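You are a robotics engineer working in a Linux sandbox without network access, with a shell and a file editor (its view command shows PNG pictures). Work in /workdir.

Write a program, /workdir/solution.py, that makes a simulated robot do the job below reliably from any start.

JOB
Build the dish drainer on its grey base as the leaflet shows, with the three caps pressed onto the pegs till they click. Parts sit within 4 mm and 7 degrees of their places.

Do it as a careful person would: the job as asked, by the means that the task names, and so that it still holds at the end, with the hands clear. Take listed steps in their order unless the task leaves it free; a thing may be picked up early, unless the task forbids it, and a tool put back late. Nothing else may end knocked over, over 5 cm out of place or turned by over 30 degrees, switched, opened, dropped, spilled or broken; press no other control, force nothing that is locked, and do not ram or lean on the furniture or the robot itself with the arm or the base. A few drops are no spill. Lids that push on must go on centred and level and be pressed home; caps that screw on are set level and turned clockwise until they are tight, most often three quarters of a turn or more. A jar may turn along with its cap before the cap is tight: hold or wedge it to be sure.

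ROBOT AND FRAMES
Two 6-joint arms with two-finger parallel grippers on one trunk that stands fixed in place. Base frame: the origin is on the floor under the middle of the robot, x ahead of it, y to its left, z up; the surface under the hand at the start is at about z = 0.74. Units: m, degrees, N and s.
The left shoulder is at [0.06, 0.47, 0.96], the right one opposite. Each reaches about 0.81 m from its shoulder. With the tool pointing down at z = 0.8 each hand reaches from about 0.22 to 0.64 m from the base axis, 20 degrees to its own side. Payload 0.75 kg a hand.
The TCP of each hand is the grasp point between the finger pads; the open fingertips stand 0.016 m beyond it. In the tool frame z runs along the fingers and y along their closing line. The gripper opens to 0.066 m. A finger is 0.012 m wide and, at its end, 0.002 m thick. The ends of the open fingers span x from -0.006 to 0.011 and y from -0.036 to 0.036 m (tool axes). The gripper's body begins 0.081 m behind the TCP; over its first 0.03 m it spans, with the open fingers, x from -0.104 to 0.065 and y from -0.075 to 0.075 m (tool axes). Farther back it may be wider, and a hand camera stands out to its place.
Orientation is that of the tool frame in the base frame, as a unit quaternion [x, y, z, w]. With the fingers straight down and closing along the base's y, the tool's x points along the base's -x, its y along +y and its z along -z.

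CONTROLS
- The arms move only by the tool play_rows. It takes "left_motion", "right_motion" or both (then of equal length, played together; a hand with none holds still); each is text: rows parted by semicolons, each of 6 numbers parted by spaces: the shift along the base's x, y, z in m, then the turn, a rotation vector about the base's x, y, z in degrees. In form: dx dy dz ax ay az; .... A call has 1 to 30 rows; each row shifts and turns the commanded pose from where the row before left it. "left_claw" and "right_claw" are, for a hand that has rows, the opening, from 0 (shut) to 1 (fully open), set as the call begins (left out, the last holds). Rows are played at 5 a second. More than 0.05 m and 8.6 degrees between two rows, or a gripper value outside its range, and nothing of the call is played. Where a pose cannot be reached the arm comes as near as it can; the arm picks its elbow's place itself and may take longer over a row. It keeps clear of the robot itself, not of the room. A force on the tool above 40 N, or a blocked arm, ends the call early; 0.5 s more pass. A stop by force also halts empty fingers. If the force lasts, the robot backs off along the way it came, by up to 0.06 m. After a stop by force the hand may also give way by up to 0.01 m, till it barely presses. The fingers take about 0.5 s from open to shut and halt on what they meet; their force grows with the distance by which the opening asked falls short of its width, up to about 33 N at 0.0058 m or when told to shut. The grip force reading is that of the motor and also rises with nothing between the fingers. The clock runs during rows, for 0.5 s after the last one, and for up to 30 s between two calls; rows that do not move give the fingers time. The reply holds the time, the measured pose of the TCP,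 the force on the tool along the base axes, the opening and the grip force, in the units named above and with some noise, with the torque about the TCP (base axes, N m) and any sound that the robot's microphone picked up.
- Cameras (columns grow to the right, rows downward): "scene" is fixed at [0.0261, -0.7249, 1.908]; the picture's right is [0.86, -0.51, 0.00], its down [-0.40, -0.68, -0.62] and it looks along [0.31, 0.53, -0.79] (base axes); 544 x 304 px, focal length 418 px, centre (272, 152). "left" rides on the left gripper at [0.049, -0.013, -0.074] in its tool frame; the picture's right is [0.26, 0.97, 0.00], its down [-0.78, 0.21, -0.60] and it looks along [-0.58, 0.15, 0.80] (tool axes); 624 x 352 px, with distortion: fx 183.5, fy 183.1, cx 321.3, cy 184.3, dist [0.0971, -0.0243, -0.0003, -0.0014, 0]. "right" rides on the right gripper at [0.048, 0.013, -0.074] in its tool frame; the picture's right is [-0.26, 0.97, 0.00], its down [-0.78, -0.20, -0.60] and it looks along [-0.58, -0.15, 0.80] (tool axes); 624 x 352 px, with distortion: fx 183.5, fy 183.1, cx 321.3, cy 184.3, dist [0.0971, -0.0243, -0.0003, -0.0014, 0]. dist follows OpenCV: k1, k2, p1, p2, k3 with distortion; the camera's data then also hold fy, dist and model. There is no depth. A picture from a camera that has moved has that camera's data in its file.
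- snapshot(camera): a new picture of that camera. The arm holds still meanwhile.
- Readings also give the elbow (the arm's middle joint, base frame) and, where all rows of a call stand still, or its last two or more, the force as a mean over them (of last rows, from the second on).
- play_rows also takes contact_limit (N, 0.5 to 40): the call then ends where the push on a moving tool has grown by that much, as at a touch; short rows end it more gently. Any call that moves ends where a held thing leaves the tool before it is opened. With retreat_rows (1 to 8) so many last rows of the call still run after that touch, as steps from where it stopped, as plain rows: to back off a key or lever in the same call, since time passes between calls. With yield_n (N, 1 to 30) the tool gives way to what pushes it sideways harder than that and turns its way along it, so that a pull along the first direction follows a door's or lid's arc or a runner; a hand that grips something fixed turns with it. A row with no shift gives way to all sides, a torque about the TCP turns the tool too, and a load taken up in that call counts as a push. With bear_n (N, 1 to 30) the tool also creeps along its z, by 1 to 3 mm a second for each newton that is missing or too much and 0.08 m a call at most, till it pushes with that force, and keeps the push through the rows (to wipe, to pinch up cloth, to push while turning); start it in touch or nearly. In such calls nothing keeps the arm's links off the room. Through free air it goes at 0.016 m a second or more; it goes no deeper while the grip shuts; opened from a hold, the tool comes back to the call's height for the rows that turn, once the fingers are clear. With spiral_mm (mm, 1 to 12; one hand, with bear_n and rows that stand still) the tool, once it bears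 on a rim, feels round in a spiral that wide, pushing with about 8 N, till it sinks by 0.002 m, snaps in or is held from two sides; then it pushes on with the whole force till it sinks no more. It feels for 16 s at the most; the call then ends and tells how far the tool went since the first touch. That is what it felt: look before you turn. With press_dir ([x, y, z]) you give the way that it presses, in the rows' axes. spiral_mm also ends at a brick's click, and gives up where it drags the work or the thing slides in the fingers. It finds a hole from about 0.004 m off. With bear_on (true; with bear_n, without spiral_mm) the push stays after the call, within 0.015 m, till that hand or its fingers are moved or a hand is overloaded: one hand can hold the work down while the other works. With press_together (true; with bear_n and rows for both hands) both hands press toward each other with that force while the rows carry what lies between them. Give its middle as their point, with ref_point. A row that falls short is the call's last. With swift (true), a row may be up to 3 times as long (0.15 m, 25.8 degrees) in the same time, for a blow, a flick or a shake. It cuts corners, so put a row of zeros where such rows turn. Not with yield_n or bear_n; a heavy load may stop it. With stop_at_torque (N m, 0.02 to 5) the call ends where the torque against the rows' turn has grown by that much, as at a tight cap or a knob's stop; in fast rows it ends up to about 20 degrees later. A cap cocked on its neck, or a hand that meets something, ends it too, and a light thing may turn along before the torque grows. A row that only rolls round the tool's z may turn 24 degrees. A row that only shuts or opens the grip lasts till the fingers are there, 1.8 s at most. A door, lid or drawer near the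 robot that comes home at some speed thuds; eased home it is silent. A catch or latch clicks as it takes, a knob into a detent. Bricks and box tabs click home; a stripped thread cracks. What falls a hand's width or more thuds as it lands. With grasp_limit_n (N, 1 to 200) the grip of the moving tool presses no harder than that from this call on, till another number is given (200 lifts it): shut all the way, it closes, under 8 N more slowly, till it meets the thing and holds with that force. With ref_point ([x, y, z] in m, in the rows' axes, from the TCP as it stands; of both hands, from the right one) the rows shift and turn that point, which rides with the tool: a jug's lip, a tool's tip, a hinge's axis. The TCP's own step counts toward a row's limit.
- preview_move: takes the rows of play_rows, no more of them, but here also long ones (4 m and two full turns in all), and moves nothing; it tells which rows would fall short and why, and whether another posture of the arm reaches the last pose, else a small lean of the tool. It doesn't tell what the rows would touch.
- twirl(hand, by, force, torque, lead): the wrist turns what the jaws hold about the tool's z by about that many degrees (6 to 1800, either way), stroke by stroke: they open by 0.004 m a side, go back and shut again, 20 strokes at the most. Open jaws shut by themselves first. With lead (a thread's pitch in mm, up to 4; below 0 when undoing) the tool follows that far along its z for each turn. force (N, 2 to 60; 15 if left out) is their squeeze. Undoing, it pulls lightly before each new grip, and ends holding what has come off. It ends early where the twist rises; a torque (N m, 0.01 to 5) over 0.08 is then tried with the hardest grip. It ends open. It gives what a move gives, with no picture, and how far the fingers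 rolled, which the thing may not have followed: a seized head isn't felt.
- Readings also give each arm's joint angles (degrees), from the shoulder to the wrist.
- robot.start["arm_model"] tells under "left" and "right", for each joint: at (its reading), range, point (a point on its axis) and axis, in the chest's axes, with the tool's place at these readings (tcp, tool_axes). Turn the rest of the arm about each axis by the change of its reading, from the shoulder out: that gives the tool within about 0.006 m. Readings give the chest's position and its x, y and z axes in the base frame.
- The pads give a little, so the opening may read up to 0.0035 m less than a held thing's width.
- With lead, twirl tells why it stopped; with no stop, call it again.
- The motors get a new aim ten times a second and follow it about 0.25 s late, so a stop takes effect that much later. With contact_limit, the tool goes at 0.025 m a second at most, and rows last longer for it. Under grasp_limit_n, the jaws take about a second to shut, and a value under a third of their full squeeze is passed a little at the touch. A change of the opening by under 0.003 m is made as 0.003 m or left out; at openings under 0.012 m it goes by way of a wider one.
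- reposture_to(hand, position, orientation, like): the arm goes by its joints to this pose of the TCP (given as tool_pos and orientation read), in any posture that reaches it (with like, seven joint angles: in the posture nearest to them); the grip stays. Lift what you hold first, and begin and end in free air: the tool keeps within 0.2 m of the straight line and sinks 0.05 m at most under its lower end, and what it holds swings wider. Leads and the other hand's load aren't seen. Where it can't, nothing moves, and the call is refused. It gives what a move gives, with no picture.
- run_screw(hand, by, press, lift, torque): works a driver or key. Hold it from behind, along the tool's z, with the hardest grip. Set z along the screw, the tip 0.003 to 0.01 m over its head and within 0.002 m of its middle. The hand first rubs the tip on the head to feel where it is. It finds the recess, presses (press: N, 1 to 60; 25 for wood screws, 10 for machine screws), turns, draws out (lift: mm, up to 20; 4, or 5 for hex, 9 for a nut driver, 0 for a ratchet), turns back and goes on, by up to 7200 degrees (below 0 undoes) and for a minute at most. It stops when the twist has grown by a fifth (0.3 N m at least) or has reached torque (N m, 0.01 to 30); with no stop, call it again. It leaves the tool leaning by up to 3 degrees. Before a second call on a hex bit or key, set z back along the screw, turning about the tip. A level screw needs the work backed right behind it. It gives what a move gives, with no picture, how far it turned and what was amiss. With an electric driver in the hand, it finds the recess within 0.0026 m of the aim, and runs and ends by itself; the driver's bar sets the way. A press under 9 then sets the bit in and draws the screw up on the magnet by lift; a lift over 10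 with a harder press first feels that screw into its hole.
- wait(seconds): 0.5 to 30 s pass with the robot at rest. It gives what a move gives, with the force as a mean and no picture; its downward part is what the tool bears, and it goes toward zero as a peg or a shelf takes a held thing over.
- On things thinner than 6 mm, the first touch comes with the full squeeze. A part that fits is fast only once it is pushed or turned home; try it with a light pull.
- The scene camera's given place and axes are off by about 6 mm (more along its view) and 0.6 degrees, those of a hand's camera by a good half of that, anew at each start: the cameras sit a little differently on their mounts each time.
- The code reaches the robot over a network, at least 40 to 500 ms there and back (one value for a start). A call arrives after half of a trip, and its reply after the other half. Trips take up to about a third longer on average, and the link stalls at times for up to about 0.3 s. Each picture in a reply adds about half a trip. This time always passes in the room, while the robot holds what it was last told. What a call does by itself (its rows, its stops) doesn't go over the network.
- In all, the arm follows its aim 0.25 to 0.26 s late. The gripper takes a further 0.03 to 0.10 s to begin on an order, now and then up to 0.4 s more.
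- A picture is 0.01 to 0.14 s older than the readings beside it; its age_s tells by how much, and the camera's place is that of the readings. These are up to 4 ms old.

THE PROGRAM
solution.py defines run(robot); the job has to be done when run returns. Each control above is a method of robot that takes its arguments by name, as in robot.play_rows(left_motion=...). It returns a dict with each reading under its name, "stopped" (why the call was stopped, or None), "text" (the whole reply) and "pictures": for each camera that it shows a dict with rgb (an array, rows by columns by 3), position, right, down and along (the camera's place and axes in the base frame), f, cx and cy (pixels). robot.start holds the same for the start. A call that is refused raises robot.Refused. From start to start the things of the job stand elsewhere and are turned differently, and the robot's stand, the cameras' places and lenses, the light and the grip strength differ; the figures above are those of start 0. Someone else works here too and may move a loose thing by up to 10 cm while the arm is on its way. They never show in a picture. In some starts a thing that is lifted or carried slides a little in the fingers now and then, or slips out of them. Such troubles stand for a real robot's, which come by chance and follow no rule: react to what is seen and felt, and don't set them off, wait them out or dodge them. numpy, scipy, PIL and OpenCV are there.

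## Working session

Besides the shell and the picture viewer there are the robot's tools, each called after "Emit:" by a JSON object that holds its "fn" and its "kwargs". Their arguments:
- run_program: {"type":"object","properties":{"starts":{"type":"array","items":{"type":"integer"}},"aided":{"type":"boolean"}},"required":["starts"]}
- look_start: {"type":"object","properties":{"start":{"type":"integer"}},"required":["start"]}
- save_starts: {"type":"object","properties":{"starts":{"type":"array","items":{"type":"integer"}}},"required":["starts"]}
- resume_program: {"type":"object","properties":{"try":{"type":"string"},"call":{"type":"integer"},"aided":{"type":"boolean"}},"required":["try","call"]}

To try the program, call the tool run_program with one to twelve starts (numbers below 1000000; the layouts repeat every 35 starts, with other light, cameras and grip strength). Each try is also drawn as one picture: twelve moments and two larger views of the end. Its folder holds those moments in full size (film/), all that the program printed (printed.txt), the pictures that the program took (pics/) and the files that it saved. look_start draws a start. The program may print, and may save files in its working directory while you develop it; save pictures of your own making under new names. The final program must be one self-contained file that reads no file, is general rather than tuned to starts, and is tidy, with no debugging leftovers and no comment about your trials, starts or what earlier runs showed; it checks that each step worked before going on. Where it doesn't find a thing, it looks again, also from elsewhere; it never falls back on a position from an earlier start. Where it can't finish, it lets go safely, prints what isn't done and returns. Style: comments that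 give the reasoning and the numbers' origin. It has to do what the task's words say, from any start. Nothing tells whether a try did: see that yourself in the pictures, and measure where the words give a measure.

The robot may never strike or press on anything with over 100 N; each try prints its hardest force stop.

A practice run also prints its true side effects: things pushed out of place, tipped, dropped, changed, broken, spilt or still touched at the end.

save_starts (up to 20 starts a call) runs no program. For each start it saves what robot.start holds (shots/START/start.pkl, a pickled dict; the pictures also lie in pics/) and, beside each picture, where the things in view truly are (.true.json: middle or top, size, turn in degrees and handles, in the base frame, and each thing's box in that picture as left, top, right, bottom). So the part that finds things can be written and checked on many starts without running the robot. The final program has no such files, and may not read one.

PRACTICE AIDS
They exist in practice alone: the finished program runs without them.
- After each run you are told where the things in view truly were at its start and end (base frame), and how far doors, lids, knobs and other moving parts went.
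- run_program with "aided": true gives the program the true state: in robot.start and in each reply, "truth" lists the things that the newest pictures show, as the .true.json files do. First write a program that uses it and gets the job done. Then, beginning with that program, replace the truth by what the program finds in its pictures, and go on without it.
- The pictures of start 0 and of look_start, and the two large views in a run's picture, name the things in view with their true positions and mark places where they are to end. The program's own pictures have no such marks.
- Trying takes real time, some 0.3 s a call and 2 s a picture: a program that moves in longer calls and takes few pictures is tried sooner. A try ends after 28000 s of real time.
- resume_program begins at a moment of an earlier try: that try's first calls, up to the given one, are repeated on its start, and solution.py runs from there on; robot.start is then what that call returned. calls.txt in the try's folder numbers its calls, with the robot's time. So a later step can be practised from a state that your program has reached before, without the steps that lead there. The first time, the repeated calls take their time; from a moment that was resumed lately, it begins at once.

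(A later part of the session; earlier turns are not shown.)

```bash
cd /workdir; cat src/b_shapes.py src/c_picture.py src/d_fit.py
```

```text
# ----------------------------------------------------------------------------
# The parts. Each has its origin in the middle of its underside, z up and x
# along its length. The sizes were measured in close pictures of the parts.
# ----------------------------------------------------------------------------
TABLE, PINE, WALNUT, GREY, TEAL, GLOSS, STEEL, HOLE, RIDGE, WIRE = range(10)

DIM = dict(TRAY_L=325, TRAY_W=227.2, TRAY_H=19.8, TRAY_WALL=3, TRAY_FLOOR=6,
           POCKET_X=120, POCKET_W=25.1, POCKET_Y=102.7, POCKET_Y0=83, POCKET_H=14,
           BEARER_L=200, BEARER_W=20, BEARER_H=26, BN_X=76, BN_W=23.4, BN_D=8,
           RAIL_L=300, RAIL_W=22, RAIL_H=28, RN_X=120, RN_W=20.8, RN_D=7,
           HOOP_PITCH=48, HOOP_HOLE=3.1, PEG_X0=-96, PEG_PITCH=60, PEG_HOLE=7.3, PIN_X=108, PIN_R=3.7, PIN_H=15,
           HOLDER_L=219.3, HOLDER_W=164.5, HOLDER_H=23.7, HOLDER_HOOP_Y=28, HOLDER_PEG_Y=-65, HOLDER_PITCH=44, HOLDER_PEG_PITCH=66,
           HOOP_SPAN=76, HOOP_H=91.5, WIRE_R=3.0, BEND_R=18, SLEEVE_R=6.4, SLEEVE_L=31,
           PEG_R=7, PEG_H=109.5, TIP_R=4.5, TIP_H=12, CAP_R=8.9, CAP_H=17.6, CAP_TOP=6.3, CAP_SIDE=14.5, CUP_R=27, CUP_H=88.3, LIP_R=27.5, LIP_Z=86.8)


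class Shape:
    """Solids that hide what lies behind them, and the edges that show in a picture."""

    def __init__(self):
        self.boxes, self.rods, self.balls, self.edges = [], [], [], []

    def line(self, a, b, kind=-1, spacing=2.5 * MM):
        a, b = np.array(a, float), np.array(b, float)
        n = max(2, int(np.linalg.norm(b - a) / spacing))
        s = (np.arange(n)[:, None] + 0.5) / n
        self.edges.append((a + s * (b - a), np.tile(unit(b - a), (n, 1)), kind, np.linalg.norm(b - a) / n))

    @staticmethod
    def circle(centre, radius, axis):
        """Points and tangents, counter-clockwise about the axis."""
        n = max(16, int(2 * np.pi * radius / (2.5 * MM)))
        u = unit(np.cross(axis, [0.1, 1.0, 0.05]))
        v = np.cross(axis, u)
        a = np.arange(n)[:, None] * 2 * np.pi / n
        return centre + radius * (np.cos(a) * u + np.sin(a) * v), np.cos(a) * v - np.sin(a) * u

    def ring(self, centre, radius, kind=-1, axis=UP):
        P, D = self.circle(centre, radius, axis)
        self.edges.append((P, D, kind, 2 * np.pi * radius / len(P)))

    def rod(self, a, b, radius, material, ends=(True, True)):
        a, b = np.array(a, float), np.array(b, float)
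        self.rods.append((a, b, radius, material))
        for end, wanted in zip((a, b), ends):
            if wanted:
                self.ring(end, radius, axis=unit(b - a))

    def bar(self, length, width, height, material, notches=(), notch_width=0.0, notch_z=(0.0, 0.0)):
        """A bar with notches cut across its top or its underside."""
        on_top = notch_z[0] > 0
        xs = [-length / 2] + [x + s * notch_width / 2 for x in notches for s in (-1, 1)] + [length / 2]
        cut, rim, back = (notch_z[0], height, 0.0) if on_top else (notch_z[1], 0.0, height)
        profile = [(-length / 2, back)]
        for i, (x0, x1) in enumerate(zip(xs, xs[1:])):
            z = cut if i % 2 else rim
            profile += [(x0, z), (x1, z)]
            if i % 2 == 0:
                self.boxes.append(((x0, -width / 2, 0.0), (x1, width / 2, height), material))
        if notches:
            self.boxes.append(((xs[0], -width / 2, min(cut, back)), (xs[-1], width / 2, max(cut, back)), material))
        profile.append((length / 2, back))
        for (x0, z0), (x1, z1) in zip(profile, profile[1:] + profile[:1]):
            self.line((x0, -width / 2, z0), (x0, width / 2, z0))
            for y in (-width / 2, width / 2):
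                self.line((x0, y, z0), (x1, y, z1))

    def done(self):
        self.P, self.D = (np.vstack([e[i] for e in self.edges]) for i in (0, 1))
        self.kind, self.step = (np.concatenate([np.full(len(e[0]), e[i]) for e in self.edges]) for i in (2, 3))
        self.group = np.concatenate([np.full(len(e[0]), i) for i, e in enumerate(self.edges)])
        corners = [np.array(c) for b in self.boxes for c in b[:2]]
        corners += [end + s * r[2] for r in self.rods for end in r[:2] for s in (-1, 1)]
        self.low, self.high = np.min(corners, 0), np.max(corners, 0)
        self.material = (self.boxes + self.rods)[0][-1]
        self.holes = np.array([e[0].mean(0) for e in self.edges if e[2] == HOLE]).reshape(-1, 3)
        # What the hand has to stay clear of, as balls: points on the boxes' edges, and the rods.
        balls = [np.c_[e[0][::2], np.zeros(len(e[0][::2]))] for e in self.edges if e[2] != HOLE and self.boxes]
        for a, b, radius, _ in self.rods:
            if radius < 0.02:
                balls.append(np.linspace(np.r_[a, radius], np.r_[b, radius], 2 + int(np.linalg.norm(b - a) / 0.006)))
            else:
                balls += [np.c_[P, np.zeros(len(P))] for c in np.linspace(a, b, 9) for P in [self.circle(c, radius, UP)[0][::3]]]
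        self.bulk = np.vstack(balls)
        return self

    def contour(self, eye):
        """Edge points with tangent, kind, spacing and the number of their edge. Rods add their two outlines,
        but wires their middle line: a wire mirrors its surroundings, and only both edges together tell it."""
        out = [(self.P, self.D, self.kind, self.step, self.group)]
        for i, (a, b, radius, material) in enumerate(self.rods):
            axis, length = unit(b - a), np.linalg.norm(b - a)
            away = (eye - a) - ((eye - a) @ axis) * axis
            c = radius / max(np.linalg.norm(away), 1e-9)
            if c < 0.95:
                n = max(2, int(length / (2.5 * MM)))
                middle = a + (np.arange(n)[:, None] + 0.5) / n * (b - a)
                across = np.sqrt(1 - c * c) * np.cross(axis, unit(away))
                sides = [unit(away)] if material == STEEL else [c * unit(away) + across, c * unit(away) - across]
                for k, side in enumerate(sides):
                    out.append((middle + radius * side, np.tile(axis, (n, 1)), np.full(n, WIRE if material == STEEL else -1),
                                np.full(n, length / n), np.full(n, len(self.edges) + 2 * i + k)))
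        for i, (centre, radius) in enumerate(self.balls):
            P, D = self.circle(centre, radius, unit(eye - centre))
            P, D = P[P[:, 2] < centre[2]], D[P[:, 2] < centre[2]]
            out.append((P, D, np.full(len(P), -1), np.full(len(P), 0.4 * radius), np.full(len(P), 900 + i)))
        return [np.concatenate(column) for column in zip(*out)]

    def cast(self, eye, rays, shrink=0.0):
        """Where each ray first meets the shape, in ray lengths, and the material there."""
        depth, material = np.full(len(rays), np.inf), np.zeros(len(rays), int)
        rays = np.where(np.abs(rays) < 1e-9, 1e-9, rays)
        near = np.flatnonzero(np.isfinite(_box_hit(eye, rays, self.low, self.high, inside=True)))
        if len(near):
            r = rays[near]
            hits = [_box_hit(eye, r, np.add(lo, shrink), np.subtract(hi, shrink)) for lo, hi, _ in self.boxes]
            hits += [_rod_hit(eye, r, a, b, radius, shrink) for a, b, radius, _ in self.rods]
            depth[near] = np.min(hits, 0)
            material[near] = np.array([solid[-1] for solid in self.boxes + self.rods])[np.argmin(hits, 0)]
        return depth, material * np.isfinite(depth)


def _box_hit(eye, rays, low, high, inside=False):
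    a, b = (low - eye) / rays, (high - eye) / rays
    enter, leave = np.minimum(a, b).max(1), np.maximum(a, b).min(1)
    return np.where((enter <= leave) & ((leave if inside else enter) > 0), enter, np.inf)


def _rod_hit(eye, rays, a, b, radius, shrink):
    axis, length = unit(b - a), np.linalg.norm(b - a)
    along, e = rays @ axis + 1e-12, (eye - a) @ axis
    r, o = rays - along[:, None] * axis, eye - a - e * axis
    A, B = (r * r).sum(1) + 1e-9, r @ o
    disc = B * B - A * (o @ o - (radius - shrink) ** 2)
    root = np.sqrt(np.maximum(disc, 0))
    c0, c1 = (shrink - e) / along, (length - shrink - e) / along
    enter = np.maximum((-B - root) / A, np.minimum(c0, c1))
    leave = np.minimum((-B + root) / A, np.maximum(c0, c1))
    return np.where((disc > 0) & (enter <= leave) & (enter > 0), enter, np.inf)


def make_shapes(D):
    d = type("D", (), {k: v * MM for k, v in D.items()})
    S = {name: Shape() for name in ("tray", "bearer", "rail", "hoop rail", "peg rail", "holder", "hoop", "peg", "cap", "cup")}
    s = S["tray"]
    x, y = d.TRAY_L / 2, d.TRAY_W / 2
    s.boxes.append(((-x, -y, 0), (x, y, d.TRAY_FLOOR), GREY))
    for k in (-1, 1):
        xs, ys = sorted((k * x, k * (x - d.TRAY_WALL))), sorted((k * y, k * (y - d.TRAY_WALL)))
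        s.boxes += [((xs[0], -y, 0), (xs[1], y, d.TRAY_H), GREY), ((-x, ys[0], 0), (x, ys[1], d.TRAY_H), GREY)]
        for z in (0.002, d.TRAY_H):     # its foot and its corners are rounded
            s.line((k * x, -y + 0.015, z), (k * x, y - 0.015, z))
            s.line((-x + 0.015, k * y, z), (x - 0.015, k * y, z))
        for m in (-1, 1):
            x0, x1 = k * d.POCKET_X - d.POCKET_W / 2, k * d.POCKET_X + d.POCKET_W / 2
            s.line((x0, m * d.POCKET_Y, d.POCKET_H), (x1, m * d.POCKET_Y, d.POCKET_H), RIDGE)
            for xx in (x0, x1):
                s.line((xx, m * d.POCKET_Y0, d.POCKET_H), (xx, m * d.POCKET_Y, d.POCKET_H), RIDGE)
    S["bearer"].bar(d.BEARER_L, d.BEARER_W, d.BEARER_H, PINE, (-d.BN_X, 0, d.BN_X), d.BN_W, (d.BEARER_H - d.BN_D, d.BEARER_H))
    for name in ("rail", "hoop rail", "peg rail"):
        S[name].bar(d.RAIL_L, d.RAIL_W, d.RAIL_H, PINE, (-d.RN_X, d.RN_X), d.RN_W, (0, d.RN_D))
    for i in range(-2, 3):
        S["hoop rail"].ring((i * d.HOOP_PITCH, 0, d.RAIL_H), d.HOOP_HOLE, HOLE)
    for i in range(3):
        S["peg rail"].ring((d.PEG_X0 + i * d.PEG_PITCH, 0, d.RAIL_H), d.PEG_HOLE, HOLE)
    S["peg rail"].rod((d.PIN_X, 0, d.RAIL_H), (d.PIN_X, 0, d.RAIL_H + d.PIN_H), d.PIN_R, STEEL, (False, True))
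    S["holder"].bar(d.HOLDER_L, d.HOLDER_W, d.HOLDER_H, WALNUT)
    s = S["hoop"]
    s.rod((-d.SLEEVE_L / 2, 0, d.HOOP_H), (d.SLEEVE_L / 2, 0, d.HOOP_H), d.SLEEVE_R, TEAL)
    for k in (-1, 1):
        x = k * d.HOOP_SPAN / 2
        bend = [(x - k * d.BEND_R * (1 - np.cos(a)), 0, d.HOOP_H - d.BEND_R * (1 - np.sin(a))) for a in np.linspace(0, np.pi / 2, 4)]
        s.rod((x, 0, d.WIRE_R), bend[0], d.WIRE_R, STEEL, (False, False))
        s.balls.append((np.array([x, 0, d.WIRE_R]), d.WIRE_R))
        for a, b in zip(bend, bend[1:] + [(k * d.SLEEVE_L / 2, 0, d.HOOP_H)]):
            s.rod(a, b, d.WIRE_R, STEEL, (False, False))
    S["peg"].rod((0, 0, 0), (0, 0, d.PEG_H - d.TIP_H), d.PEG_R, PINE)
    S["peg"].rod((0, 0, d.PEG_H - d.TIP_H), (0, 0, d.PEG_H), d.TIP_R, PINE, (False, True))
    S["cap"].rod((0, 0, 0), (0, 0, d.CAP_SIDE), d.CAP_R, TEAL)
    S["cap"].rod((0, 0, d.CAP_SIDE), (0, 0, d.CAP_H), d.CAP_TOP, TEAL, (False, True))
    S["cup"].rod((0, 0, 0), (0, 0, d.LIP_Z), d.CUP_R, GLOSS, (True, False))
    S["cup"].rod((0, 0, d.LIP_Z), (0, 0, d.CUP_H), d.LIP_R, GLOSS)
    return {name: shape.done() for name, shape in S.items()}


SHAPES = make_shapes(DIM)
WIRE_R = DIM['WIRE_R'] * MM


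class Hull:
    """A convex solid whose corners are given in mm."""

    def __init__(self, corners):
        self.corners = np.array(list(corners), float) * MM
        self.planes = np.unique(ConvexHull(self.corners).equations.round(6), axis=0)


# The finger on the tool's +y side at an opening of zero: the blade, and the bulge and root behind it.
# Triangulated from how its edges move in the hand's picture as the gripper opens.
FINGER = [[(8.3, 0, 16.4), (-1.5, 0, 16.4), (8.3, 2, 16.4), (-1.5, 2, 16.4), (19, 5, -37), (19, 25, -37),
           (-27.5, 7, -58), (-27.5, 29, -58), (17, 7, -58), (17, 29, -58)],
          [(x, y, z) for y in (6, 27) for x, z in ((19, -37), (24, -42), (26, -48), (25, -54), (21, -59), (16, -85),
                                                   (-27.5, -85), (-27.5, -58))]]
# The three straight edges near its tip that show against the background, with the finger on their left.
FINGER_EDGES = np.array([[(8.26, 0.09, 16.39), (-1.45, -0.04, 16.22)], [(15.64, 17.55, -20), (8.26, 2.04, 16.39)],
                         [(-1.45, -0.04, 16.22), (-16.09, 3.99, -25)]]) * MM
# The gripper's body as the task gives it, drawn on to the wrist, and the camera.
PALM = [Hull(list(itertools.product((-104, 65), (-75, 75), (-81, -135))) + list(itertools.product((-35, 35), (-35, 35), (-230,)))),
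        Hull(list(itertools.product((36, 66), (-28, 28), (-64, -95))))]


@functools.lru_cache(None)
def fingers(gap_mm):
    return [Hull((x, side * (y + gap_mm / 2), z) for x, y, z in corners) for side in (1, -1) for corners in FINGER]


# ----------------------------------------------------------------------------
# Pictures
# ----------------------------------------------------------------------------
def soft(x, zero, one):
    """Rises from 0 at 'zero' to 1 at 'one'."""
    return np.clip((x - zero) / (one - zero), 0, 1)


class Picture:
    """A picture with its lens, and for each material a map of how much a pixel looks like it."""
    _rays = {}

    def __init__(self, data):
        self.rgb = np.asarray(data["rgb"], np.float32)
        self.height, self.width = self.rgb.shape[:2]
        self.focal = np.array([data["f"], data.get("fy", data["f"])])
        self.centre = np.array([data["cx"], data["cy"]])
        self.dist = np.array(data.get("dist", np.zeros(5)), float)
        axes = np.c_[data["right"], data["down"], data["along"]]
        self.given = pose(Rotation.from_matrix(axes).as_matrix(), data["position"])
        self.free = np.ones((self.height, self.width), bool)

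    def project(self, X):
        """Pixels of points in the camera's frame, and which of them lie in the picture."""
        z = np.maximum(X[:, 2], 1e-4)
        x, y = X[:, 0] / z, X[:, 1] / z
        r2 = np.minimum(x * x + y * y, 4.0)     # the lens polynomial folds back beyond the corners
        k1, k2, p1, p2, k3 = self.dist
        k = 1 + r2 * (k1 + r2 * (k2 + r2 * k3))
        uv = np.c_[x * k + 2 * p1 * x * y + p2 * (r2 + 2 * x * x), y * k + p1 * (r2 + 2 * y * y) + 2 * p2 * x * y]
        uv = uv * self.focal + self.centre
        inside = (X[:, 2] > 0.01) & (r2 < 3.3) & (uv > 2).all(1) & (uv < (self.width - 3, self.height - 3)).all(1)
        return uv, inside

    def rays(self, uv):
        """Directions in the camera's frame, with z = 1."""
        xy = target = (np.asarray(uv, float) - self.centre) / self.focal
        for _ in range(6):
            xy = xy + 0.9 * (target - (self.project(np.c_[xy, np.ones(len(xy))])[0] - self.centre) / self.focal)
        return np.c_[xy, np.ones(len(xy))]

    def coarse_rays(self):
        """The rays of every second pixel."""
        key = (self.width, self.height, *self.focal, *self.centre)
        if key not in self._rays:
            v, u = np.mgrid[0:self.height:2, 0:self.width:2]
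            self._rays[key] = self.rays(np.c_[u.ravel(), v.ravel()] + 0.5).astype(np.float32)
        return self._rays[key]

    def full_size(self, coarse):
        coarse = coarse.reshape((self.height + 1) // 2, (self.width + 1) // 2)
        return cv2.resize(coarse.astype(np.uint8), (self.width, self.height), interpolation=cv2.INTER_NEAREST)

    def hide(self, hulls, camera, margin):
        """Marks what the hulls cover; 'camera' is the camera's pose in their frame."""
        rays = self.coarse_rays()
        hidden = np.zeros(len(rays), bool)
        for planes in (hull.planes for hull in hulls):
            height = (planes[:, :3] @ camera[:3, 3] + planes[:, 3]).astype(np.float32)
            rate = (planes[:, :3] @ camera[:3, :3]).astype(np.float32) @ rays.T
            t = -height[:, None] / np.where(np.abs(rate) < 1e-9, 1e-9, rate)
            hidden |= np.where(rate < 0, t, 0).max(0) < np.where(rate < 0, np.inf, t).min(0)
        disc = cv2.getStructuringElement(cv2.MORPH_ELLIPSE, (2 * margin + 1,) * 2)
        self.free &= cv2.dilate(self.full_size(hidden), disc) == 0

    def classify(self, on_table, usual):
        """Colours are taken as logarithms against the bare table's, which removes light, shade and cast.
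        Where too little of the table shows, the camera's usual white has to do."""
        self.smooth = cv2.GaussianBlur(self.rgb, (0, 0), 0.6)
        log = np.log(self.smooth + 6)
        warm, green, light = log[..., 0] - log[..., 2], log[..., 1] - (log[..., 0] + log[..., 2]) / 2, log.mean(2)
        grey = self.free & (np.abs(warm - 0.1) < 0.25) & (np.abs(green - 0.02) < 0.06) & (self.smooth.max(2) < 250)
        bare = grey & on_table
        if bare.sum() < 2000 and usual:
            self.white = np.median(usual, 0)
        else:
            bare = next(mask for mask in (bare, grey, self.free) if mask.sum() >= 300)
            bare = bare & (light >= np.percentile(light[bare], 30))
            self.white = np.array([np.median(c[bare]) for c in (warm, green, light)])
            usual.append(self.white)
        warm, green, light = warm - self.white[0], green - self.white[1], light - self.white[2]
        brown = soft(warm, 0.15, 0.38)
        yellow = soft(green - 0.06 * warm, -0.01, 0.03)
        teal = soft(green - 0.5 * warm, 0.22, 0.42) * soft(-warm, 0.12, 0.3)
        gloss = soft(green - 0.5 * warm, 0.04, 0.14) * soft(green, 0.01, 0.05)     # the cup pales toward its outline
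        self.like = {PINE: brown * yellow, TEAL: teal, GLOSS: gloss, WALNUT: brown * (1 - yellow),
                     GREY: soft(-light - 2.0 * np.minimum(warm, 0.2), 0.25, 0.6) * (1 - brown) * (1 - teal)}
        self.bare = soft(-np.abs(warm), -0.22, -0.12) * soft(-np.abs(green), -0.09, -0.05) * soft(light, -1.0, -0.7)
        self.light = light


# ----------------------------------------------------------------------------
# Fitting models to pictures
# ----------------------------------------------------------------------------
class Node:
    """A pose under a parent node (None: the base frame), with the shape of a part or none."""

    def __init__(self, name, T, parent=None, kind=None):
        self.name, self.T, self.parent, self.kind = name, T, parent, kind
        self.failures = self.doubts = 0
        self.shape = SHAPES.get(kind)

    def world(self):
        return self.T if self.parent is None else self.parent.world() @ self.T

    def chain(self):
        return [self] + ([] if self.parent is None else self.parent.chain())

    def place(self):
        return self.world()[:3, 3]

    def moved(self, value, change):
        return value @ twist(change)


class Angles(Node):
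    """Six numbers in the place of a pose."""

    def moved(self, value, change):
        return value + change


def cast(bodies, eye, rays, shrink=0.0):
    """Depth, material and number of the body that each ray (base frame) meets first."""
    depth, material, which = np.full(len(rays), np.inf), np.zeros(len(rays), int), np.full(len(rays), -1)
    for i, body in enumerate(bodies):
        T = body.world()
        d, m = body.shape.cast((eye - T[:3, 3]) @ T[:3, :3], rays @ T[:3, :3], shrink)
        first = d < depth
        depth[first], material[first], which[first] = d[first], m[first], i
    return depth, material, which


class Outline:
    """The edge points of some bodies that a camera should see, and the materials on both their sides."""

    def __init__(self, picture, camera, bodies, blockers, spacing=3.0):
        self.picture, self.camera, self.bodies = picture, camera, list(bodies)
        C = camera.world()
        eye, rows = C[:3, 3], []
        for i, body in enumerate(self.bodies):
            T = inv(C) @ body.world()
            P, D, kind, step, group = body.shape.contour(inv(T)[:3, 3])
            uv, inside = picture.project(apply(T, P))
            tangent = (picture.project(apply(T, P + D * 1e-4))[0] - uv) * 1e4
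            length = np.linalg.norm(tangent, axis=1) * step
            stride = np.clip(spacing / (length + 1e-6), 1, 12).astype(int)
            keep = inside & (np.arange(len(P)) % np.where(kind == HOLE, np.minimum(stride, 2), stride) == 0) & (length > 0.15)
            rows.append((P[keep], D[keep], kind[keep], group[keep], np.full(keep.sum(), i), uv[keep],
                         unit(tangent[keep]), apply(body.world(), P[keep]), D[keep] @ body.world()[:3, :3].T,
                         np.minimum(length * stride / spacing, 2)[keep]))
        P, D, kind, group, owner, uv, tangent, X, along, share = (np.concatenate(c) for c in zip(*rows))
        keep = picture.free[tuple(np.rint(uv[:, ::-1]).astype(int).T)]
        keep[keep] = cast(blockers, eye, X[keep] - eye, shrink=0.3 * MM)[0] > 1
        k = np.flatnonzero(keep)
        normal = np.c_[-tangent[k, 1], tangent[k, 0]]
        own = (X[k] - eye) @ C[:3, 2]
        across = WIRE_R * unit(np.cross(X[k] - eye, along[k]))
        half = np.abs(((picture.project(apply(inv(C), X[k] + across))[0] - uv[k]) * normal).sum(1)) * (kind[k] == WIRE)
        offsets = np.array([-2.5, -0.4, 0.4, 2.5])[:, None] + np.array([-1, -1, 1, 1])[:, None] * 1.15 * half
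        rays = picture.rays((uv[k] + offsets[..., None] * normal).reshape(-1, 2)) @ C[:3, :3].T
        depth, material, which = (a.reshape(4, -1) for a in cast(blockers, eye, rays))
        itself = which == np.array([blockers.index(body) for body in self.bodies])[owner[k]]
        # An edge right beside another one would be confused with it, and steel vanishes before the wood it mirrors.
        clean = (material[0] == material[1]) & (material[2] == material[3])
        clean &= ((depth > own - 0.012) | itself & (material[0] != material[3])).all(0) | (kind[k] == RIDGE)
        steel = (material == STEEL).any(0) | (kind[k] == WIRE)
        clean &= ~(steel & np.isin(material, (PINE, WALNUT)).any(0)) & ~((kind[k] == WIRE) & (material == STEEL).any(0))
        k = k[clean]
        self.P, self.D, self.kind, self.group, self.owner, self.share = (a[k] for a in (P, D, kind, group, owner, share))
        self.sides, self.range, self.half = material[[0, 3]][:, clean], own[clean], half[clean]
        # The points of one edge share its error of some 0.15 px, against 0.4 px of their own,
        # so a long edge counts for no more than seven points.
        _, edge = np.unique(self.owner * 1000 + self.group, return_inverse=True)
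        self.weight = self.share / (1 + np.bincount(edge, self.share)[edge] / 7)

    def locate(self):
        """Pixels and normals at the present poses."""
        C = inv(self.camera.world())
        self.X, self.Xc, Dc = np.zeros((3, len(self.P), 3))
        for i, body in enumerate(self.bodies):
            m = self.owner == i
            T = body.world()
            self.X[m], Dc[m] = apply(T, self.P[m]), self.D[m] @ (C @ T)[:3, :3].T
        self.Xc = apply(C, self.X)
        self.uv, self.inside = self.picture.project(self.Xc)
        tangent = unit(self.picture.project(self.Xc + Dc * 1e-4)[0] - self.uv)
        self.normal = np.c_[-tangent[:, 1], tangent[:, 0]]

    def jacobian(self, index):
        """How far each point moves along its normal (px) with a twist of each node in 'index'."""
        slope = np.stack([((self.picture.project(self.Xc + e * 1e-5)[0] - self.uv) * self.normal).sum(1) * 1e5
                          for e in np.eye(3)], 1) @ self.camera.world()[:3, :3].T
        J = np.zeros((len(self.P), 6 * len(index)))
        everything = np.ones(len(J), bool)
        terms = [(node, everything, -1) for node in self.camera.chain()]
        terms += [(node, self.owner == i, 1) for i, body in enumerate(self.bodies) for node in body.chain()]
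        for node, m, sign in terms:
            if node in index and m.any():
                T = node.world()
                g, lever = slope[m] @ T[:3, :3], (self.X[m] - T[:3, 3]) @ T[:3, :3]
                J[m, 6 * index[node]:6 * index[node] + 6] += sign * np.c_[g, np.cross(lever, g)]
        return J

    def evidence(self, reach):
        """Along each normal, in half pixels out to 'reach': the offsets, the strength of an edge of the
        expected sort there, and the plain strength, whose peak gives the exact place."""
        picture, pad = self.picture, 6 + int(2 * self.half.max())
        s = np.arange(-2 * int(np.ceil(reach)) - pad, 2 * int(np.ceil(reach)) + pad + 1) / 2
        tangent = np.c_[self.normal[:, 1], -self.normal[:, 0]] * np.where(self.kind == HOLE, 0.3, 1.0)[:, None]

        def sample(image, rows, along=0.0):
            xy = (self.uv[rows, None] + s[:, None] * self.normal[rows, None] + along * tangent[rows, None]).astype(np.float32)
            return cv2.remap(image, xy[..., 0], xy[..., 1], cv2.INTER_LINEAR, borderMode=cv2.BORDER_REPLICATE)

        rows = np.arange(len(self.P))
        colour = sum(sample(picture.smooth, rows, a) for a in (-1.0, 0.0, 1.0)) / 3
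        step = np.roll(colour, -1, 1) - np.roll(colour, 1, 1)
        plain = np.sqrt((step ** 2).mean(2))
        rise = step.mean(2)
        hole, ridge = self.kind == HOLE, self.kind == RIDGE
        # Seen from above a ring runs so that its normal points outward, where the wood is lighter.
        plain[hole] = np.maximum(rise[hole], 0)
        if ridge.any():
            grey = colour[ridge].mean(2)
            for w in np.unique(width := np.clip(np.rint(2 * picture.focal[0] * 2.6 * MM / self.range[ridge]), 3, 10).astype(int)):
                g = ndimage.gaussian_filter1d(grey[width == w], w / 4, axis=1)
                plain[np.flatnonzero(ridge)[width == w]] = np.maximum(g - (np.roll(g, w, 1) + np.roll(g, -w, 1)) / 2, 0)
        wire, width = self.kind == WIRE, np.maximum(np.rint(2 * self.half), 2).astype(int)
        for w in np.unique(width[wire]):
            m = wire & (width == w)
            g = plain[m] / (plain[m] + 8)
            pair = [sum(np.roll(g, k * d, 1) for k in (-1, 1)) / 2 for d in (w, w + 5)]
            strength = np.clip(pair[0] - 0.6 * pair[1], 0, 0.95)
            plain[m] = 8 * strength / (1 - strength)
        gate = np.ones_like(plain)
        for side, sign in ((0, 1), (1, -1)):
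            for material, like in picture.like.items():
                m = np.flatnonzero((self.sides[side] == material) & ~wire)
                if len(m):
                    profile = sample(like, m)
                    here, there = np.roll(profile, 4 * sign, 1), np.roll(profile, -5 * sign, 1)
                    alone = (self.sides[1 - side, m] != material)[:, None]
                    if material == GREY:    # shadows on the table are as grey as the tray, but lighter
                        darker = soft(sign * (rise[m] + step[m, :, 0] - step[m, :, 2]), -1, 1)
                        gate[m] *= np.where(alone & (self.sides[1 - side, m] == TABLE)[:, None], darker * (0.3 + 0.7 * here), 1)
                    else:
                        gate[m] *= np.where(hole[m, None], 1, np.where(alone, here * (1 - 0.9 * there), here ** 0.5))
        xy = self.uv[:, None] + s[:, None] * self.normal[:, None]
        valid = (xy > 1).all(2) & (xy < (picture.width - 2, picture.height - 2)).all(2) & self.inside[:, None]
        valid &= sample(picture.free.astype(np.float32), rows) > 0.5
        # Strength levels off at a clear edge (some 8 grey levels a pixel), so that none outvotes the rest.
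        score = valid * gate * plain / (plain + 8)
        return s[pad:-pad], score[:, pad:-pad], plain[:, pad - 1:-pad + 1]

    def match(self, reach):
        """Takes the best edge along each normal as the point's goal; 'reach' may differ by point."""
        reach = np.broadcast_to(reach, len(self.P))
        s, score, plain = self.evidence(reach.max())
        peak = (plain[:, 1:-1] >= plain[:, :-2]) & (plain[:, 1:-1] > plain[:, 2:])
        score = score * peak * (np.abs(s) <= reach[:, None])
        best = np.argmax(score * np.exp(-0.7 * (s / reach[:, None]) ** 2), 1)
        rows = np.arange(len(best))
        a, b, c = (plain[rows, best + i] for i in range(3))
        self.offset = s[best] + 0.25 * (a - c) / np.minimum(a - 2 * b + c, -1e-6) * peak[rows, best]
        self.goal = self.uv + self.offset[:, None] * self.normal
        self.strength = score[rows, best]

    def creases(self):
        """Edges with one material on both sides: faint, and easily confused with the grain."""
        return (self.sides[0] == self.sides[1]) & (self.kind < 0)

    def residual(self):
        return ((self.goal - self.uv) * self.normal).sum(1)
```

```bash
cd /workdir; cat src/f_world.py src/g_arm.py
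```

```text
# ----------------------------------------------------------------------------
# What is known: the poses of the parts and the errors of both arms, with one
# covariance over all of them (an iterated Kalman filter on the edges seen).
# ----------------------------------------------------------------------------
TABLE_Z = 0.74


def sigma(x, y, z, rx, ry, rz):
    """Six standard deviations, given in mm and degrees."""
    return np.array([x * MM, y * MM, z * MM, rx * DEG, ry * DEG, rz * DEG])


def level(xy, yaw):
    """The uncertainty of a thing that is known to stand flat."""
    return sigma(xy, xy, 0.15, 0.05, 0.05, yaw)


def adjoint(T):
    """Takes a twist in the frame T to the frame of T's parent."""
    R, (x, y, z) = T[:3, :3], T[:3, 3]
    return np.block([[R, np.array([[0, -z, y], [z, 0, -x], [-y, x, 0]]) @ R], [np.zeros((3, 3)), R]])


class Hand:
    """Where a hand truly is. The task puts it some millimetres and degrees off its readings; an offset for
    each joint and for the arm's base explains that to 0.5 mm and 0.08 degrees, and 'slack' holds the rest."""
    SLACK = sigma(0.5, 0.5, 0.5, 0.08, 0.08, 0.08)

    def __init__(self, world, name, start):
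        self.world, self.name = world, name
        model = start["arm_model"][name]
        read = pose(Rotation.from_matrix(np.array(model["tool_axes"]).T).as_matrix(),
                    np.add(model["tcp"], start["chest position"]))
        self.given_mount = inv(read) @ Picture(start["pictures"][name]).given
        self.tool = Node(name + " tool", read)
        self.base = world.add(Node(name + " base", shift(*SHOULDER[name])), sigma(7, 4, 3, 0.3, 0.3, 0.3))
        self.offsets = world.add(Angles(name + " offsets", np.zeros(6)), np.array([1.2, 0.6, 0.6, 3, 2, 2.8]) * DEG)
        self.slack = world.add(Node(name + " slack", np.eye(4)), self.SLACK)
        self.camera = world.add(Node(name + " camera", self.given_mount, self.tool), sigma(2, 2, 3.5, 0.25, 0.25, 0.25))
        self.q, self.gap = inverse(name, read), start[name + "_finger_gap"]
        self.last_seen, self.whites = read, []

    def tool_at(self, q):
        return self.base.T @ shift(*-SHOULDER[self.name]) @ forward(self.name, q + self.offsets.T)[0] @ self.slack.T

    def nominal(self, T):
        """The true pose T as an arm without errors in base and slack would have to take it."""
        return shift(*SHOULDER[self.name]) @ inv(self.base.T) @ T @ inv(self.slack.T)

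    def angles_for(self, T, near=None):
        return inverse(self.name, self.nominal(T), near) - self.offsets.T

    def sensitivity(self, q):
        """The tool's own twist for a change of the base, of the offsets and of the slack."""
        true_q = q + self.offsets.T
        R = forward(self.name, true_q)[0][:3, :3]
        return {self.base: adjoint(inv(self.tool.T) @ self.base.T),
                self.offsets: np.kron(np.eye(2), R.T) @ jacobian(self.name, true_q), self.slack: np.eye(6)}

    def forget_slack(self):
        """The slack holds for one neighbourhood: it fades over 0.15 m or 40 degrees."""
        way = untwist(inv(self.last_seen) @ self.tool.T)
        keep = np.exp(-np.linalg.norm(way[:3]) / 0.15 - np.linalg.norm(way[3:]) / (40 * DEG) - 0.03)
        self.slack.T = twist(keep * untwist(self.slack.T))
        self.world.loosen(self.slack, self.SLACK * np.sqrt(1 - keep ** 2), keep)
        self.last_seen = self.tool.T


class World:
    """'bodies' are the things whose place is known."""

    def __init__(self):
        self.index, self.P, self.hands, self.bodies = {}, np.zeros((0, 0)), {}, []

    def add(self, node, spread):
        self.index[node] = len(self.index)
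        self.P = np.pad(self.P, (0, 6))
        self.loosen(node, spread)
        return node

    def block(self, node):
        return slice(6 * self.index[node], 6 * self.index[node] + 6)

    def loosen(self, node, spread, keep=1.0, axes=None):
        """Adds uncertainty, along the node's own axes or those of the frame 'axes' (given in the node's frame)."""
        b = self.block(node)
        self.P[b] *= keep
        self.P[:, b] *= keep
        A = np.eye(6) if axes is None else adjoint(axes)
        self.P[b, b] += A @ np.diag(np.square(spread)) @ A.T

    def put(self, node, T, spread, parent=None, axes=None):
        """Starts the node afresh at T under 'parent'."""
        node.T, node.parent = T, parent
        self.loosen(node, spread, 0.0, axes)
        self.bodies = [body for body in self.bodies if body is not node] + [node]

    def forget(self, node):
        self.bodies = [body for body in self.bodies if node not in body.chain()]

    def turn_round(self, node):
        """Takes the other end of a symmetric thing for its front."""
        b, signs = self.block(node), np.array([-1, -1, 1, -1, -1, 1])
        node.T = node.T @ flat(0, 0, np.pi)
        self.P[b] *= signs[:, None]
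        self.P[:, b] *= signs

    def spread(self, node):
        return np.sqrt(np.diag(self.P)[self.block(node)])

    def save(self):
        return {node: (node.T, node.parent) for node in self.index}, self.P.copy(), self.bodies

    def restore(self, saved):
        for node, (T, parent) in saved[0].items():
            node.T, node.parent = T, parent
        self.P, self.bodies = saved[1].copy(), saved[2]
        self.pose_hands()

    def shift_from(self, saved, x):
        for node, i in self.index.items():
            node.T = node.moved(saved[0][node][0], x[6 * i:6 * i + 6])

    def pose_hands(self, picture=None):
        """Sets the hands as they stood for that picture, or as they stand now."""
        for name, hand in self.hands.items():
            hand.tool.T = hand.tool_at(hand.q if picture is None else picture.angles[name])

    def take(self, hand, data):
        """Makes a picture ready for use."""
        picture = Picture(data)
        hand.q = refine(hand.name, hand.q, picture.given @ inv(hand.given_mount))
        picture.hand, picture.gap = hand, hand.gap
        picture.angles = {name: h.q.copy() for name, h in self.hands.items()}
        self.pose_hands()
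        hand.forget_slack()
        self.pose_hands()
        self.prepare(picture)
        return picture

    def prepare(self, picture):
        hand = picture.hand
        C = hand.camera.world()
        picture.free[:] = True
        picture.hide(fingers(round(picture.gap / MM)), hand.camera.T, 4 + int(2.5 * self.spread(hand.camera)[:2].max() / MM))
        for other in self.hands.values():
            seen_from = inv(other.tool.T) @ C
            if other is not hand and np.linalg.norm(seen_from[:3, 3]) < 0.55:
                picture.hide(fingers(round(other.gap / MM)) + PALM, seen_from, 4)
        rays = picture.coarse_rays() @ C[:3, :3].T
        x, y, _ = (C[:3, 3] + rays * ((TABLE_Z - C[2, 3]) / np.minimum(rays[:, 2:], -1e-3))).T
        bare = (np.abs(x - 0.52) < 0.24) & (np.abs(y) < 0.6)
        bare[bare] = np.isinf(cast([body for body in self.bodies if body.shape.material == GREY], C[:3, 3], rays[bare])[0])
        picture.classify(picture.full_size(bare) > 0, hand.whites)

    def render(self, picture, bodies=None, shrink=0.0):
        """Depth, material and body for every second pixel."""
        self.pose_hands(picture)
        C = picture.hand.camera.world()
        return cast(self.bodies if bodies is None else bodies, C[:3, 3], picture.coarse_rays() @ C[:3, :3].T, shrink)

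    def support(self, picture, bodies=None):
        """For each body, how many pixels it should fill and which share of them has its colour."""
        bodies = self.bodies if bodies is None else bodies
        _, material, which = self.render(picture, bodies, shrink=1.5 * MM)
        pixels, coloured = np.zeros((2, len(bodies)))
        for kind, like in picture.like.items():
            m = (material == kind) & picture.free[::2, ::2].ravel()
            pixels += 4 * np.bincount(which[m], minlength=len(bodies))
            coloured += 4 * np.bincount(which[m], like[::2, ::2].ravel()[m] > 0.3, len(bodies))
        self.pose_hands()
        return {body: (n, k / max(n, 1)) for body, n, k in zip(bodies, pixels, coloured)}

    def rows(self, outline):
        """How far each edge point moves along its normal with each of the unknowns."""
        hands = list(self.hands.values())
        columns = {**self.index, **{hand.tool: len(self.index) + i for i, hand in enumerate(hands)}}
        J = outline.jacobian(columns)
        for hand in hands:
            of_tool = J[:, 6 * columns[hand.tool]:6 * columns[hand.tool] + 6]
            if of_tool.any():
                for node, M in hand.sensitivity(outline.picture.angles[hand.name]).items():
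                    J[:, self.block(node)] += of_tool @ M
        return J[:, :len(self.P)]

    def outline(self, picture, bodies):
        self.pose_hands(picture)
        outline = Outline(picture, picture.hand.camera, bodies, self.bodies)
        outline.locate()
        return outline

    def blur(self, J, P=None):
        """How unsure each point's place is, in pixels."""
        return np.sqrt(np.maximum(((J @ (self.P if P is None else P)) * J).sum(1), 0))

    def doubt(self, body, points, covariance=None):
        """How unsure these points of the body are across its axis, against its parent."""
        P = self.P[self.block(body), self.block(body)] if covariance is None else covariance
        return max(np.sqrt(np.trace(A @ P @ A.T) / 2) for point in points for A in [adjoint(shift(*-np.array(point)))[:2]])

    def foresee(self, picture, body, T):
        """The covariance that a held body would be left with after a picture like this one from the tool pose T."""
        picture.hand.tool.T = T
        outline = Outline(picture, picture.hand.camera, [body], self.bodies)
        outline.locate()
        J = outline.jacobian({body: 0})
        self.pose_hands()
        P = self.P[self.block(body), self.block(body)]
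        return np.linalg.solve(np.eye(6) + P @ J.T @ (J * (2 * outline.weight * ~outline.creases())[:, None]), P)

    def scan(self, pictures, bodies):
        """Where the expectation is too vague for the nearest edge to be the right one: tries many poses
        within it against all edges near by, and draws the next ones round the best."""
        views = []
        for picture in pictures:
            o = self.outline(picture, bodies)
            if len(o.P) > 5:
                J = self.rows(o)
                s, score, _ = o.evidence(np.clip(3 * self.blur(J).max(), 3, 45))
                views.append((J, s[0], score * (o.weight * ~o.creases())[:, None]))
        if not views:
            return np.zeros(len(self.P))
        values, vectors = np.linalg.eigh(self.P)
        root = vectors * np.sqrt(np.maximum(values, 0))
        _, reach, ways = np.linalg.svd(np.vstack([v[0] for v in views]) @ root, full_matrices=False)
        basis = root @ ways[:8].T
        scale = reach[0] / np.sqrt(sum(len(v[0]) for v in views))
        random, mean, spread = np.random.default_rng(0), np.zeros(basis.shape[1]), np.eye(basis.shape[1])
        for width in np.geomspace(max(scale / 4, 0.7), 0.7, 5):
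            z = random.multivariate_normal(mean, spread, 1200)
            z[0] = mean
            total = -0.15 * (z ** 2).sum(1)
            for J, first, score in views:
                wide = ndimage.gaussian_filter1d(ndimage.maximum_filter1d(score, int(2 * width) | 1, axis=1), width, axis=1)
                at = np.rint(2 * (z @ (J @ basis).T - first)).astype(int)
                total += np.pad(wide, ((0, 0), (1, 1)))[np.arange(len(J)), np.clip(at + 1, 0, wide.shape[1] + 1)].sum(1)
            best = z[np.argsort(-total)[:40]]
            mean = best[0]
            spread = (best - mean).T @ (best - mean) / len(best) + 1e-6 * np.eye(len(mean))
        return basis @ mean

    def fit(self, pictures, bodies, scan=False, guess=None):
        """Takes the bodies' edges in. Returns for each body how much of it shows, and which share of that fits."""
        if not bodies:
            return {}
        saved, eye = self.save(), np.eye(len(self.P))
        x = self.scan(pictures, bodies) if scan else np.zeros(len(eye)) if guess is None else guess
        self.shift_from(saved, x)
        H, outlines, widest = np.zeros_like(eye), [], 6.0 if scan or guess is not None else 14.0
        for narrowing in range(6):
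            outlines = [o for o in (self.outline(p, bodies) for p in pictures) if len(o.P) > 2]
            for o in outlines:
                self.pose_hands(o.picture)
                o.reach = np.clip(3 * self.blur(self.rows(o)) + 1.5, 2, max(widest, 2))
                o.match(o.reach)
            for iteration in range(3):
                H, g = np.zeros_like(eye), np.zeros(len(eye))
                for o in outlines:
                    self.pose_hands(o.picture)
                    o.locate()
                    J, e, c = self.rows(o), o.residual(), np.maximum(o.reach / (2 + 1.5 * iteration), 0.45)
                    w = o.strength * o.weight / (c * (1 + (e / c) ** 2)) ** 2 * np.where(o.creases(), 0.15 * (o.reach < 3), 1)
                    H += J.T @ (J * w[:, None])
                    g += J.T @ (w * e)
                x = np.linalg.solve(eye + self.P @ H, self.P @ (g + H @ x))
                self.shift_from(saved, x)
            widest = 0.55 * max((np.percentile(o.reach, 90) for o in outlines), default=0)
            if widest < 1.2 and narrowing:
                break
        self.P = np.linalg.solve(eye + self.P @ H, self.P)
        self.P = (self.P + self.P.T) / 2
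        shown, fitting = np.zeros((2, len(bodies)))
        for o in outlines:
            self.pose_hands(o.picture)
            o.locate()
            weight = o.weight * ~o.creases()
            shown += np.bincount(o.owner, weight, len(bodies))
            fitting += np.bincount(o.owner, weight * (np.abs(o.residual()) < 0.9) * (o.strength > 0.12), len(bodies))
        self.outlines = outlines
        self.pose_hands()
        return {body: (n, k / max(n, 1e-6)) for body, n, k in zip(bodies, shown, fitting)}

    def refit(self, pictures, before, spreads):
        """Fits everything anew to all these pictures at once, from what was known of the hands 'before' them.
        That outvotes an early mistake, which would stay in a fit picture by picture."""
        guess, self.P = np.zeros(len(self.P)), before[1].copy()
        for node in self.index:
            if node in self.bodies:
                self.loosen(node, spreads(node), 0.0)
            elif node.kind is None:
                old = before[0][node][0]
                guess[self.block(node)], node.T = node.T - old if isinstance(node, Angles) else untwist(inv(old) @ node.T), old
        return self.fit(pictures, self.bodies, guess=guess)

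    def fit_mount(self, hand, pictures):
        """Finds the camera's place on the hand from the open fingers. In the mean of several pictures
        they stay sharp while the background blurs."""
        grey = cv2.GaussianBlur(np.mean([p.rgb.mean(2) for p in pictures], 0), (0, 0), 0.6)
        lens, edges = pictures[0], np.repeat(FINGER_EDGES, (4, 14, 14), 0)
        along = np.r_[np.linspace(0.2, 0.8, 4), np.linspace(0.08, 0.92, 14), np.linspace(0.08, 0.92, 14)][:, None]
        points = edges[:, 0] + along * (edges[:, 1] - edges[:, 0]) + (0, lens.gap / 2, 0)
        points, ahead = (np.vstack([p, p * (1, -1, 1)]) for p in (points, points + 0.001 * (edges[:, 1] - edges[:, 0])))
        side = np.repeat([1, -1], len(edges))[:, None]
        b, saved = self.block(hand.camera), self.save()

        def pixels(x, which=points):
            return lens.project(apply(inv(saved[0][hand.camera][0] @ twist(x)), which))[0]

        def contrast(uv, normal):
            """How much lighter it is just outside the finger than just inside."""
            out, inside = ((uv + k * normal).astype(np.float32) for k in (0.5, -0.5))
            return np.maximum(cv2.remap(grey, out[..., 0], out[..., 1], cv2.INTER_LINEAR)
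                              - cv2.remap(grey, inside[..., 0], inside[..., 1], cv2.INTER_LINEAR), 0)

        x, H, eye = np.zeros(len(self.P)), np.zeros_like(self.P), np.eye(len(self.P))
        normal = unit(pixels(x[b], ahead) - pixels(x[b]))[:, ::-1] * (-1, 1) * side
        # A millimetre is 2.5 px this close, so the search begins on a grid over three sigmas.
        grid = np.array(list(itertools.product(np.arange(-7, 7.1, 0.7), np.arange(-7, 7.1, 0.7), np.arange(-10, 11, 2)))) * MM
        seen = lens.project((apply(inv(hand.camera.T), points) - grid[:, None]).reshape(-1, 3))[0].reshape(len(grid), -1, 2)
        rise = contrast(seen, 3 * normal)
        x[b][:3] = grid[np.argmax((rise / (rise + 25)).sum(1))]
        for reach in (4, 3, 2, 2):
            uv = pixels(x[b])
            s = np.arange(-2 * reach - 1, 2 * reach + 2) / 2
            rise = contrast(uv[:, None] + s[:, None] * normal[:, None], normal[:, None])
            best = np.argmax((rise * np.exp(-0.5 * (s / reach) ** 2))[:, 1:-1], 1) + 1
            lo, top, hi = (rise[np.arange(len(best)), best + i] for i in (-1, 0, 1))
            goal = uv + (s[best] + np.clip(0.25 * (lo - hi) / np.minimum(lo - 2 * top + hi, -1e-6), -0.5, 0.5))[:, None] * normal
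            J = np.stack([((pixels(x[b] + 1e-6 * d) - uv) * normal).sum(1) * 1e6 for d in np.eye(6)], 1)
            for iteration in range(3):
                e, c = ((goal - pixels(x[b])) * normal).sum(1), max(0.5, reach / (2 + 1.5 * iteration))
                w = 0.2 * top / (top + 8) / (c * (1 + (e / c) ** 2)) ** 2
                H[b, b], g = J.T @ (J * w[:, None]), np.zeros(len(x))
                g[b] = J.T @ (w * e)
                x = np.linalg.solve(eye + self.P @ H, self.P @ (g + H @ x))
        share = np.mean(np.abs(e) < 0.8)
        if share > 0.7:
            self.shift_from(saved, x)
            self.P = np.linalg.solve(eye + self.P @ H, self.P)
            self.pose_hands()
        return share


# ----------------------------------------------------------------------------
# Driving an arm. Each joint is a spring with dry friction: its command has to
# lead it by the sag under its load, plus a band of play toward where it goes.
# ----------------------------------------------------------------------------
GIVE = np.array([0.2, 0.14, 0.15, 0.4, 0.4, 0.8]) * DEG     # turn of each joint per N m
REACH = 0.586           # shoulder to wrist; the straight arm's 0.606 leaves no room to steer
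FULL_GAP = 0.066
STILL = np.array([0.03, 0.04, 0.06, 0.1, 0.08, 0.15]) * DEG    # not worth a move: each is some 0.3 mm at the tool


class Stopped(Exception):
    """A move ended early."""


def weight_torques(hand, q):
    """What the links' weights (0.8, 0.7 and 0.8 kg explain the sag) do to the joints."""
    T, points, axes = forward(hand, q)
    masses = ((1, (points[1] + points[2]) / 2, 0.8), (2, (points[2] + points[4]) / 2, 0.7), (3, points[4] + 0.09 * T[:3, 2], 0.8))
    return np.array([sum(9.81 * m * axes[j] @ np.cross(UP, at - points[j]) for link, at, m in masses if link >= j)
                     for j in range(3)] + [0, 0, 0])


class Arm(Hand):
    def __init__(self, world, name, robot):
        super().__init__(world, name, robot.start)
        self.robot = robot
        self.read(robot.start)
        self.claw, self.wide = 1.0, np.zeros(6)
        self.lose_command()

    def read(self, reply):
        name, mirror = self.name, -1 if self.name == "left" else 1
        angles = np.delete(reply[name + "_joint angles"], 2) * DEG * (mirror, 1, 1, mirror, 1, mirror)
        self.q = refine(name, angles, pose(Rotation.from_quat(reply[name + "_orientation"]).as_matrix(), reply[name + "_tool_pos"]))
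        self.gap, self.force = reply[name + "_finger_gap"], np.array(reply[name + "_contact_force"])
        self.tool.T = self.tool_at(self.q)
        self.heard = " ".join(line for line in reply.get("text", "").splitlines() if line.startswith("heard"))

    def sag_and_play(self, q):
        """The shoulder's friction grows with its load; the bands were measured in small steps to and fro."""
        load = weight_torques(self.name, q)
        return -GIVE * load, np.array([0.3, 0.11 * abs(load[1]) + 0.03, 0.58, 0.1, 0.1, 0.36]) * DEG + self.wide

    def lose_command(self):
        """At the start and after a stop the command is not known exactly."""
        self.bias, self.side = np.zeros(6), np.zeros(6)
        self.command = forward(self.name, self.q + self.sag_and_play(self.q)[0])[0]

    def lead(self):
        return refine(self.name, refine(self.name, self.q, self.command), self.command) - self.q

    def play(self, commands, still=0, **options):
        """Takes the command through these poses, in rows that stay under the limits of 0.05 m and 8.6 degrees."""
        rows = []
        for T in commands:
            step = np.r_[T[:3, 3] - self.command[:3, 3], rotvec(T[:3, :3] @ self.command[:3, :3].T) / DEG]
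            n = 1 + int(max(np.linalg.norm(step[:3]) / 0.049, np.linalg.norm(step[3:]) / 8.5))
            rows += [step / n] * n
            self.command = T
        rows += [np.zeros(6)] * still
        for i in range(0, len(rows), 30):
            text = ";".join(" ".join("%.6f" % v for v in row) for row in rows[i:i + 30])
            reply = self.robot.play_rows(**{self.name + "_motion": text, self.name + "_claw": self.claw}, **options)
            for arm in self.world.hands.values():
                arm.read(reply)
            if reply["stopped"] or "out of reach" in reply["text"]:
                self.lose_command()
                if "commanded pose is now the measured one" in reply["text"]:
                    self.command = forward(self.name, self.q)[0]
                raise Stopped(reply["stopped"] or "out of reach")
        return reply

    def follow(self, path, still=0, learn=True, push=np.zeros(6)):
        """Takes the joints through these readings. In free air, what is left of the lead is learnt as bias.
        'push' is a force and a torque that the tool is to exert at the end."""
        before, last, side, commands = self.q, self.q.copy(), self.side.copy(), []
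        for i, q in enumerate(path):
            moving = np.abs(q - last) > STILL
            side[moving], last[moving] = np.sign(q - last)[moving], q[moving]
            sag, play = self.sag_and_play(q)
            strain = GIVE * (push @ jacobian(self.name, q)) * (i + 1) / len(path)
            commands.append(forward(self.name, last + sag + self.bias + play * side + strain)[0])
        self.play(commands, still)
        self.side = side
        if learn:
            short = (last - self.q) * (last != before)
            far = np.abs(last - before).max() > 8 * DEG
            self.bias += short * (0.6 if far else np.array([0.4, 0.4, 0.35, 0.25, 0.25, 0.25]))
            self.wide += short * side * (0.03 if far else 0.08)

    def line(self, T, step=0.02, still=0, learn=True):
        """Straight to the true pose T."""
        A = self.tool_at(self.q)
        way, turn = T[:3, 3] - A[:3, 3], rotvec(T[:3, :3] @ A[:3, :3].T)
        n = 1 + int(max(np.linalg.norm(way) / step, np.linalg.norm(turn) / (6 * DEG)))
        self.through([pose(rot(turn * s) @ A[:3, :3], A[:3, 3] + way * s) for s in np.arange(1, n + 1) / n], still, learn)

    def glide(self, way, rows=1):
        """Shifts the command without turning it: each turn makes the wrist jump by some tenths of a degree.
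        That is exact as long as no joint has to reverse."""
        before = self.q
        self.play([shift(*way * (i + 1) / rows) @ self.command for i in range(rows)])
        self.side = np.where(np.abs(self.q - before) > STILL, np.sign(self.q - before), self.side)

    def miss(self, T, lever=0.05):
        way = untwist(inv(T) @ self.tool_at(self.q))
        return np.linalg.norm(way[:3]) + lever * np.linalg.norm(way[3:])

    def settle(self, T, within=0.7 * MM, step=0.02):
        """The motors' aims come in steps of about 0.5 mm at the tool, so there is no coming nearer than that."""
        for _ in range(4):
            self.line(T, step)
            if self.miss(T) < within:
                break

    def pull_in(self, T, stretch=0.0):
        """T, drawn level toward the shoulder as far as it is out of reach."""
        w = wrist_of(self.name, self.nominal(T))
        over = np.hypot(*w[:2]) - np.sqrt(max((REACH + stretch) ** 2 - w[2] ** 2, 0.01))
        return shift(*-unit(w[:2]) * max(over, 0)) @ T

    def across(self, A, B, step=0.035):
        """Poses after A up to B. Lean and turn change apart, so that what is level at both ends stays level,
        and the turn goes the way round that the hand's joint allows."""
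        ends = []
        for T in (A, B):
            R = T[:3, :3] @ pointing()
            turn = np.arctan2(R[1, 0] - R[0, 1], R[0, 0] + R[1, 1])
            azimuth = np.arctan2(*wrist_of(self.name, T)[1::-1])
            ends.append(np.r_[T[:3, 3], rotvec(rot(-turn * UP) @ R), azimuth + wrap(turn - azimuth)])
        change = ends[1] - ends[0]
        n = 1 + int(max(np.linalg.norm(change[:3]) / step, np.linalg.norm(change[3:]) / (7 * DEG)))
        return [self.pull_in(pose(rot(v[6] * UP) @ rot(v[3:6]) @ pointing(), v[:3]))
                for v in np.linspace(*ends, n + 1)[1:]]

    def climb(self, T, z, start=None):
        """Straight up or down over T to the height z, in steps that begin and end short."""
        start = T[2, 3] if start is None else start
        s = np.linspace(0, 1, 3 + int(abs(z - start) / 0.03))[1:]
        self.through([self.pull_in(shift(0, 0, start - T[2, 3] + (z - start) * k) @ T) for k in s * s * (3 - 2 * s)])

    def through(self, poses, still=0, learn=True):
        self.follow(list(itertools.accumulate(poses, lambda q, P: self.angles_for(P, q), initial=self.q))[1:], still, learn)

    def grip(self, gap, rows=3):
        self.claw = float(np.clip(gap / FULL_GAP, 0, 1))
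        self.play([], rows)

    def look(self):
        picture = self.world.take(self, self.robot.snapshot(camera=self.name)["pictures"][self.name])
        picture.n = self.robot.n  #dev
        return picture
```

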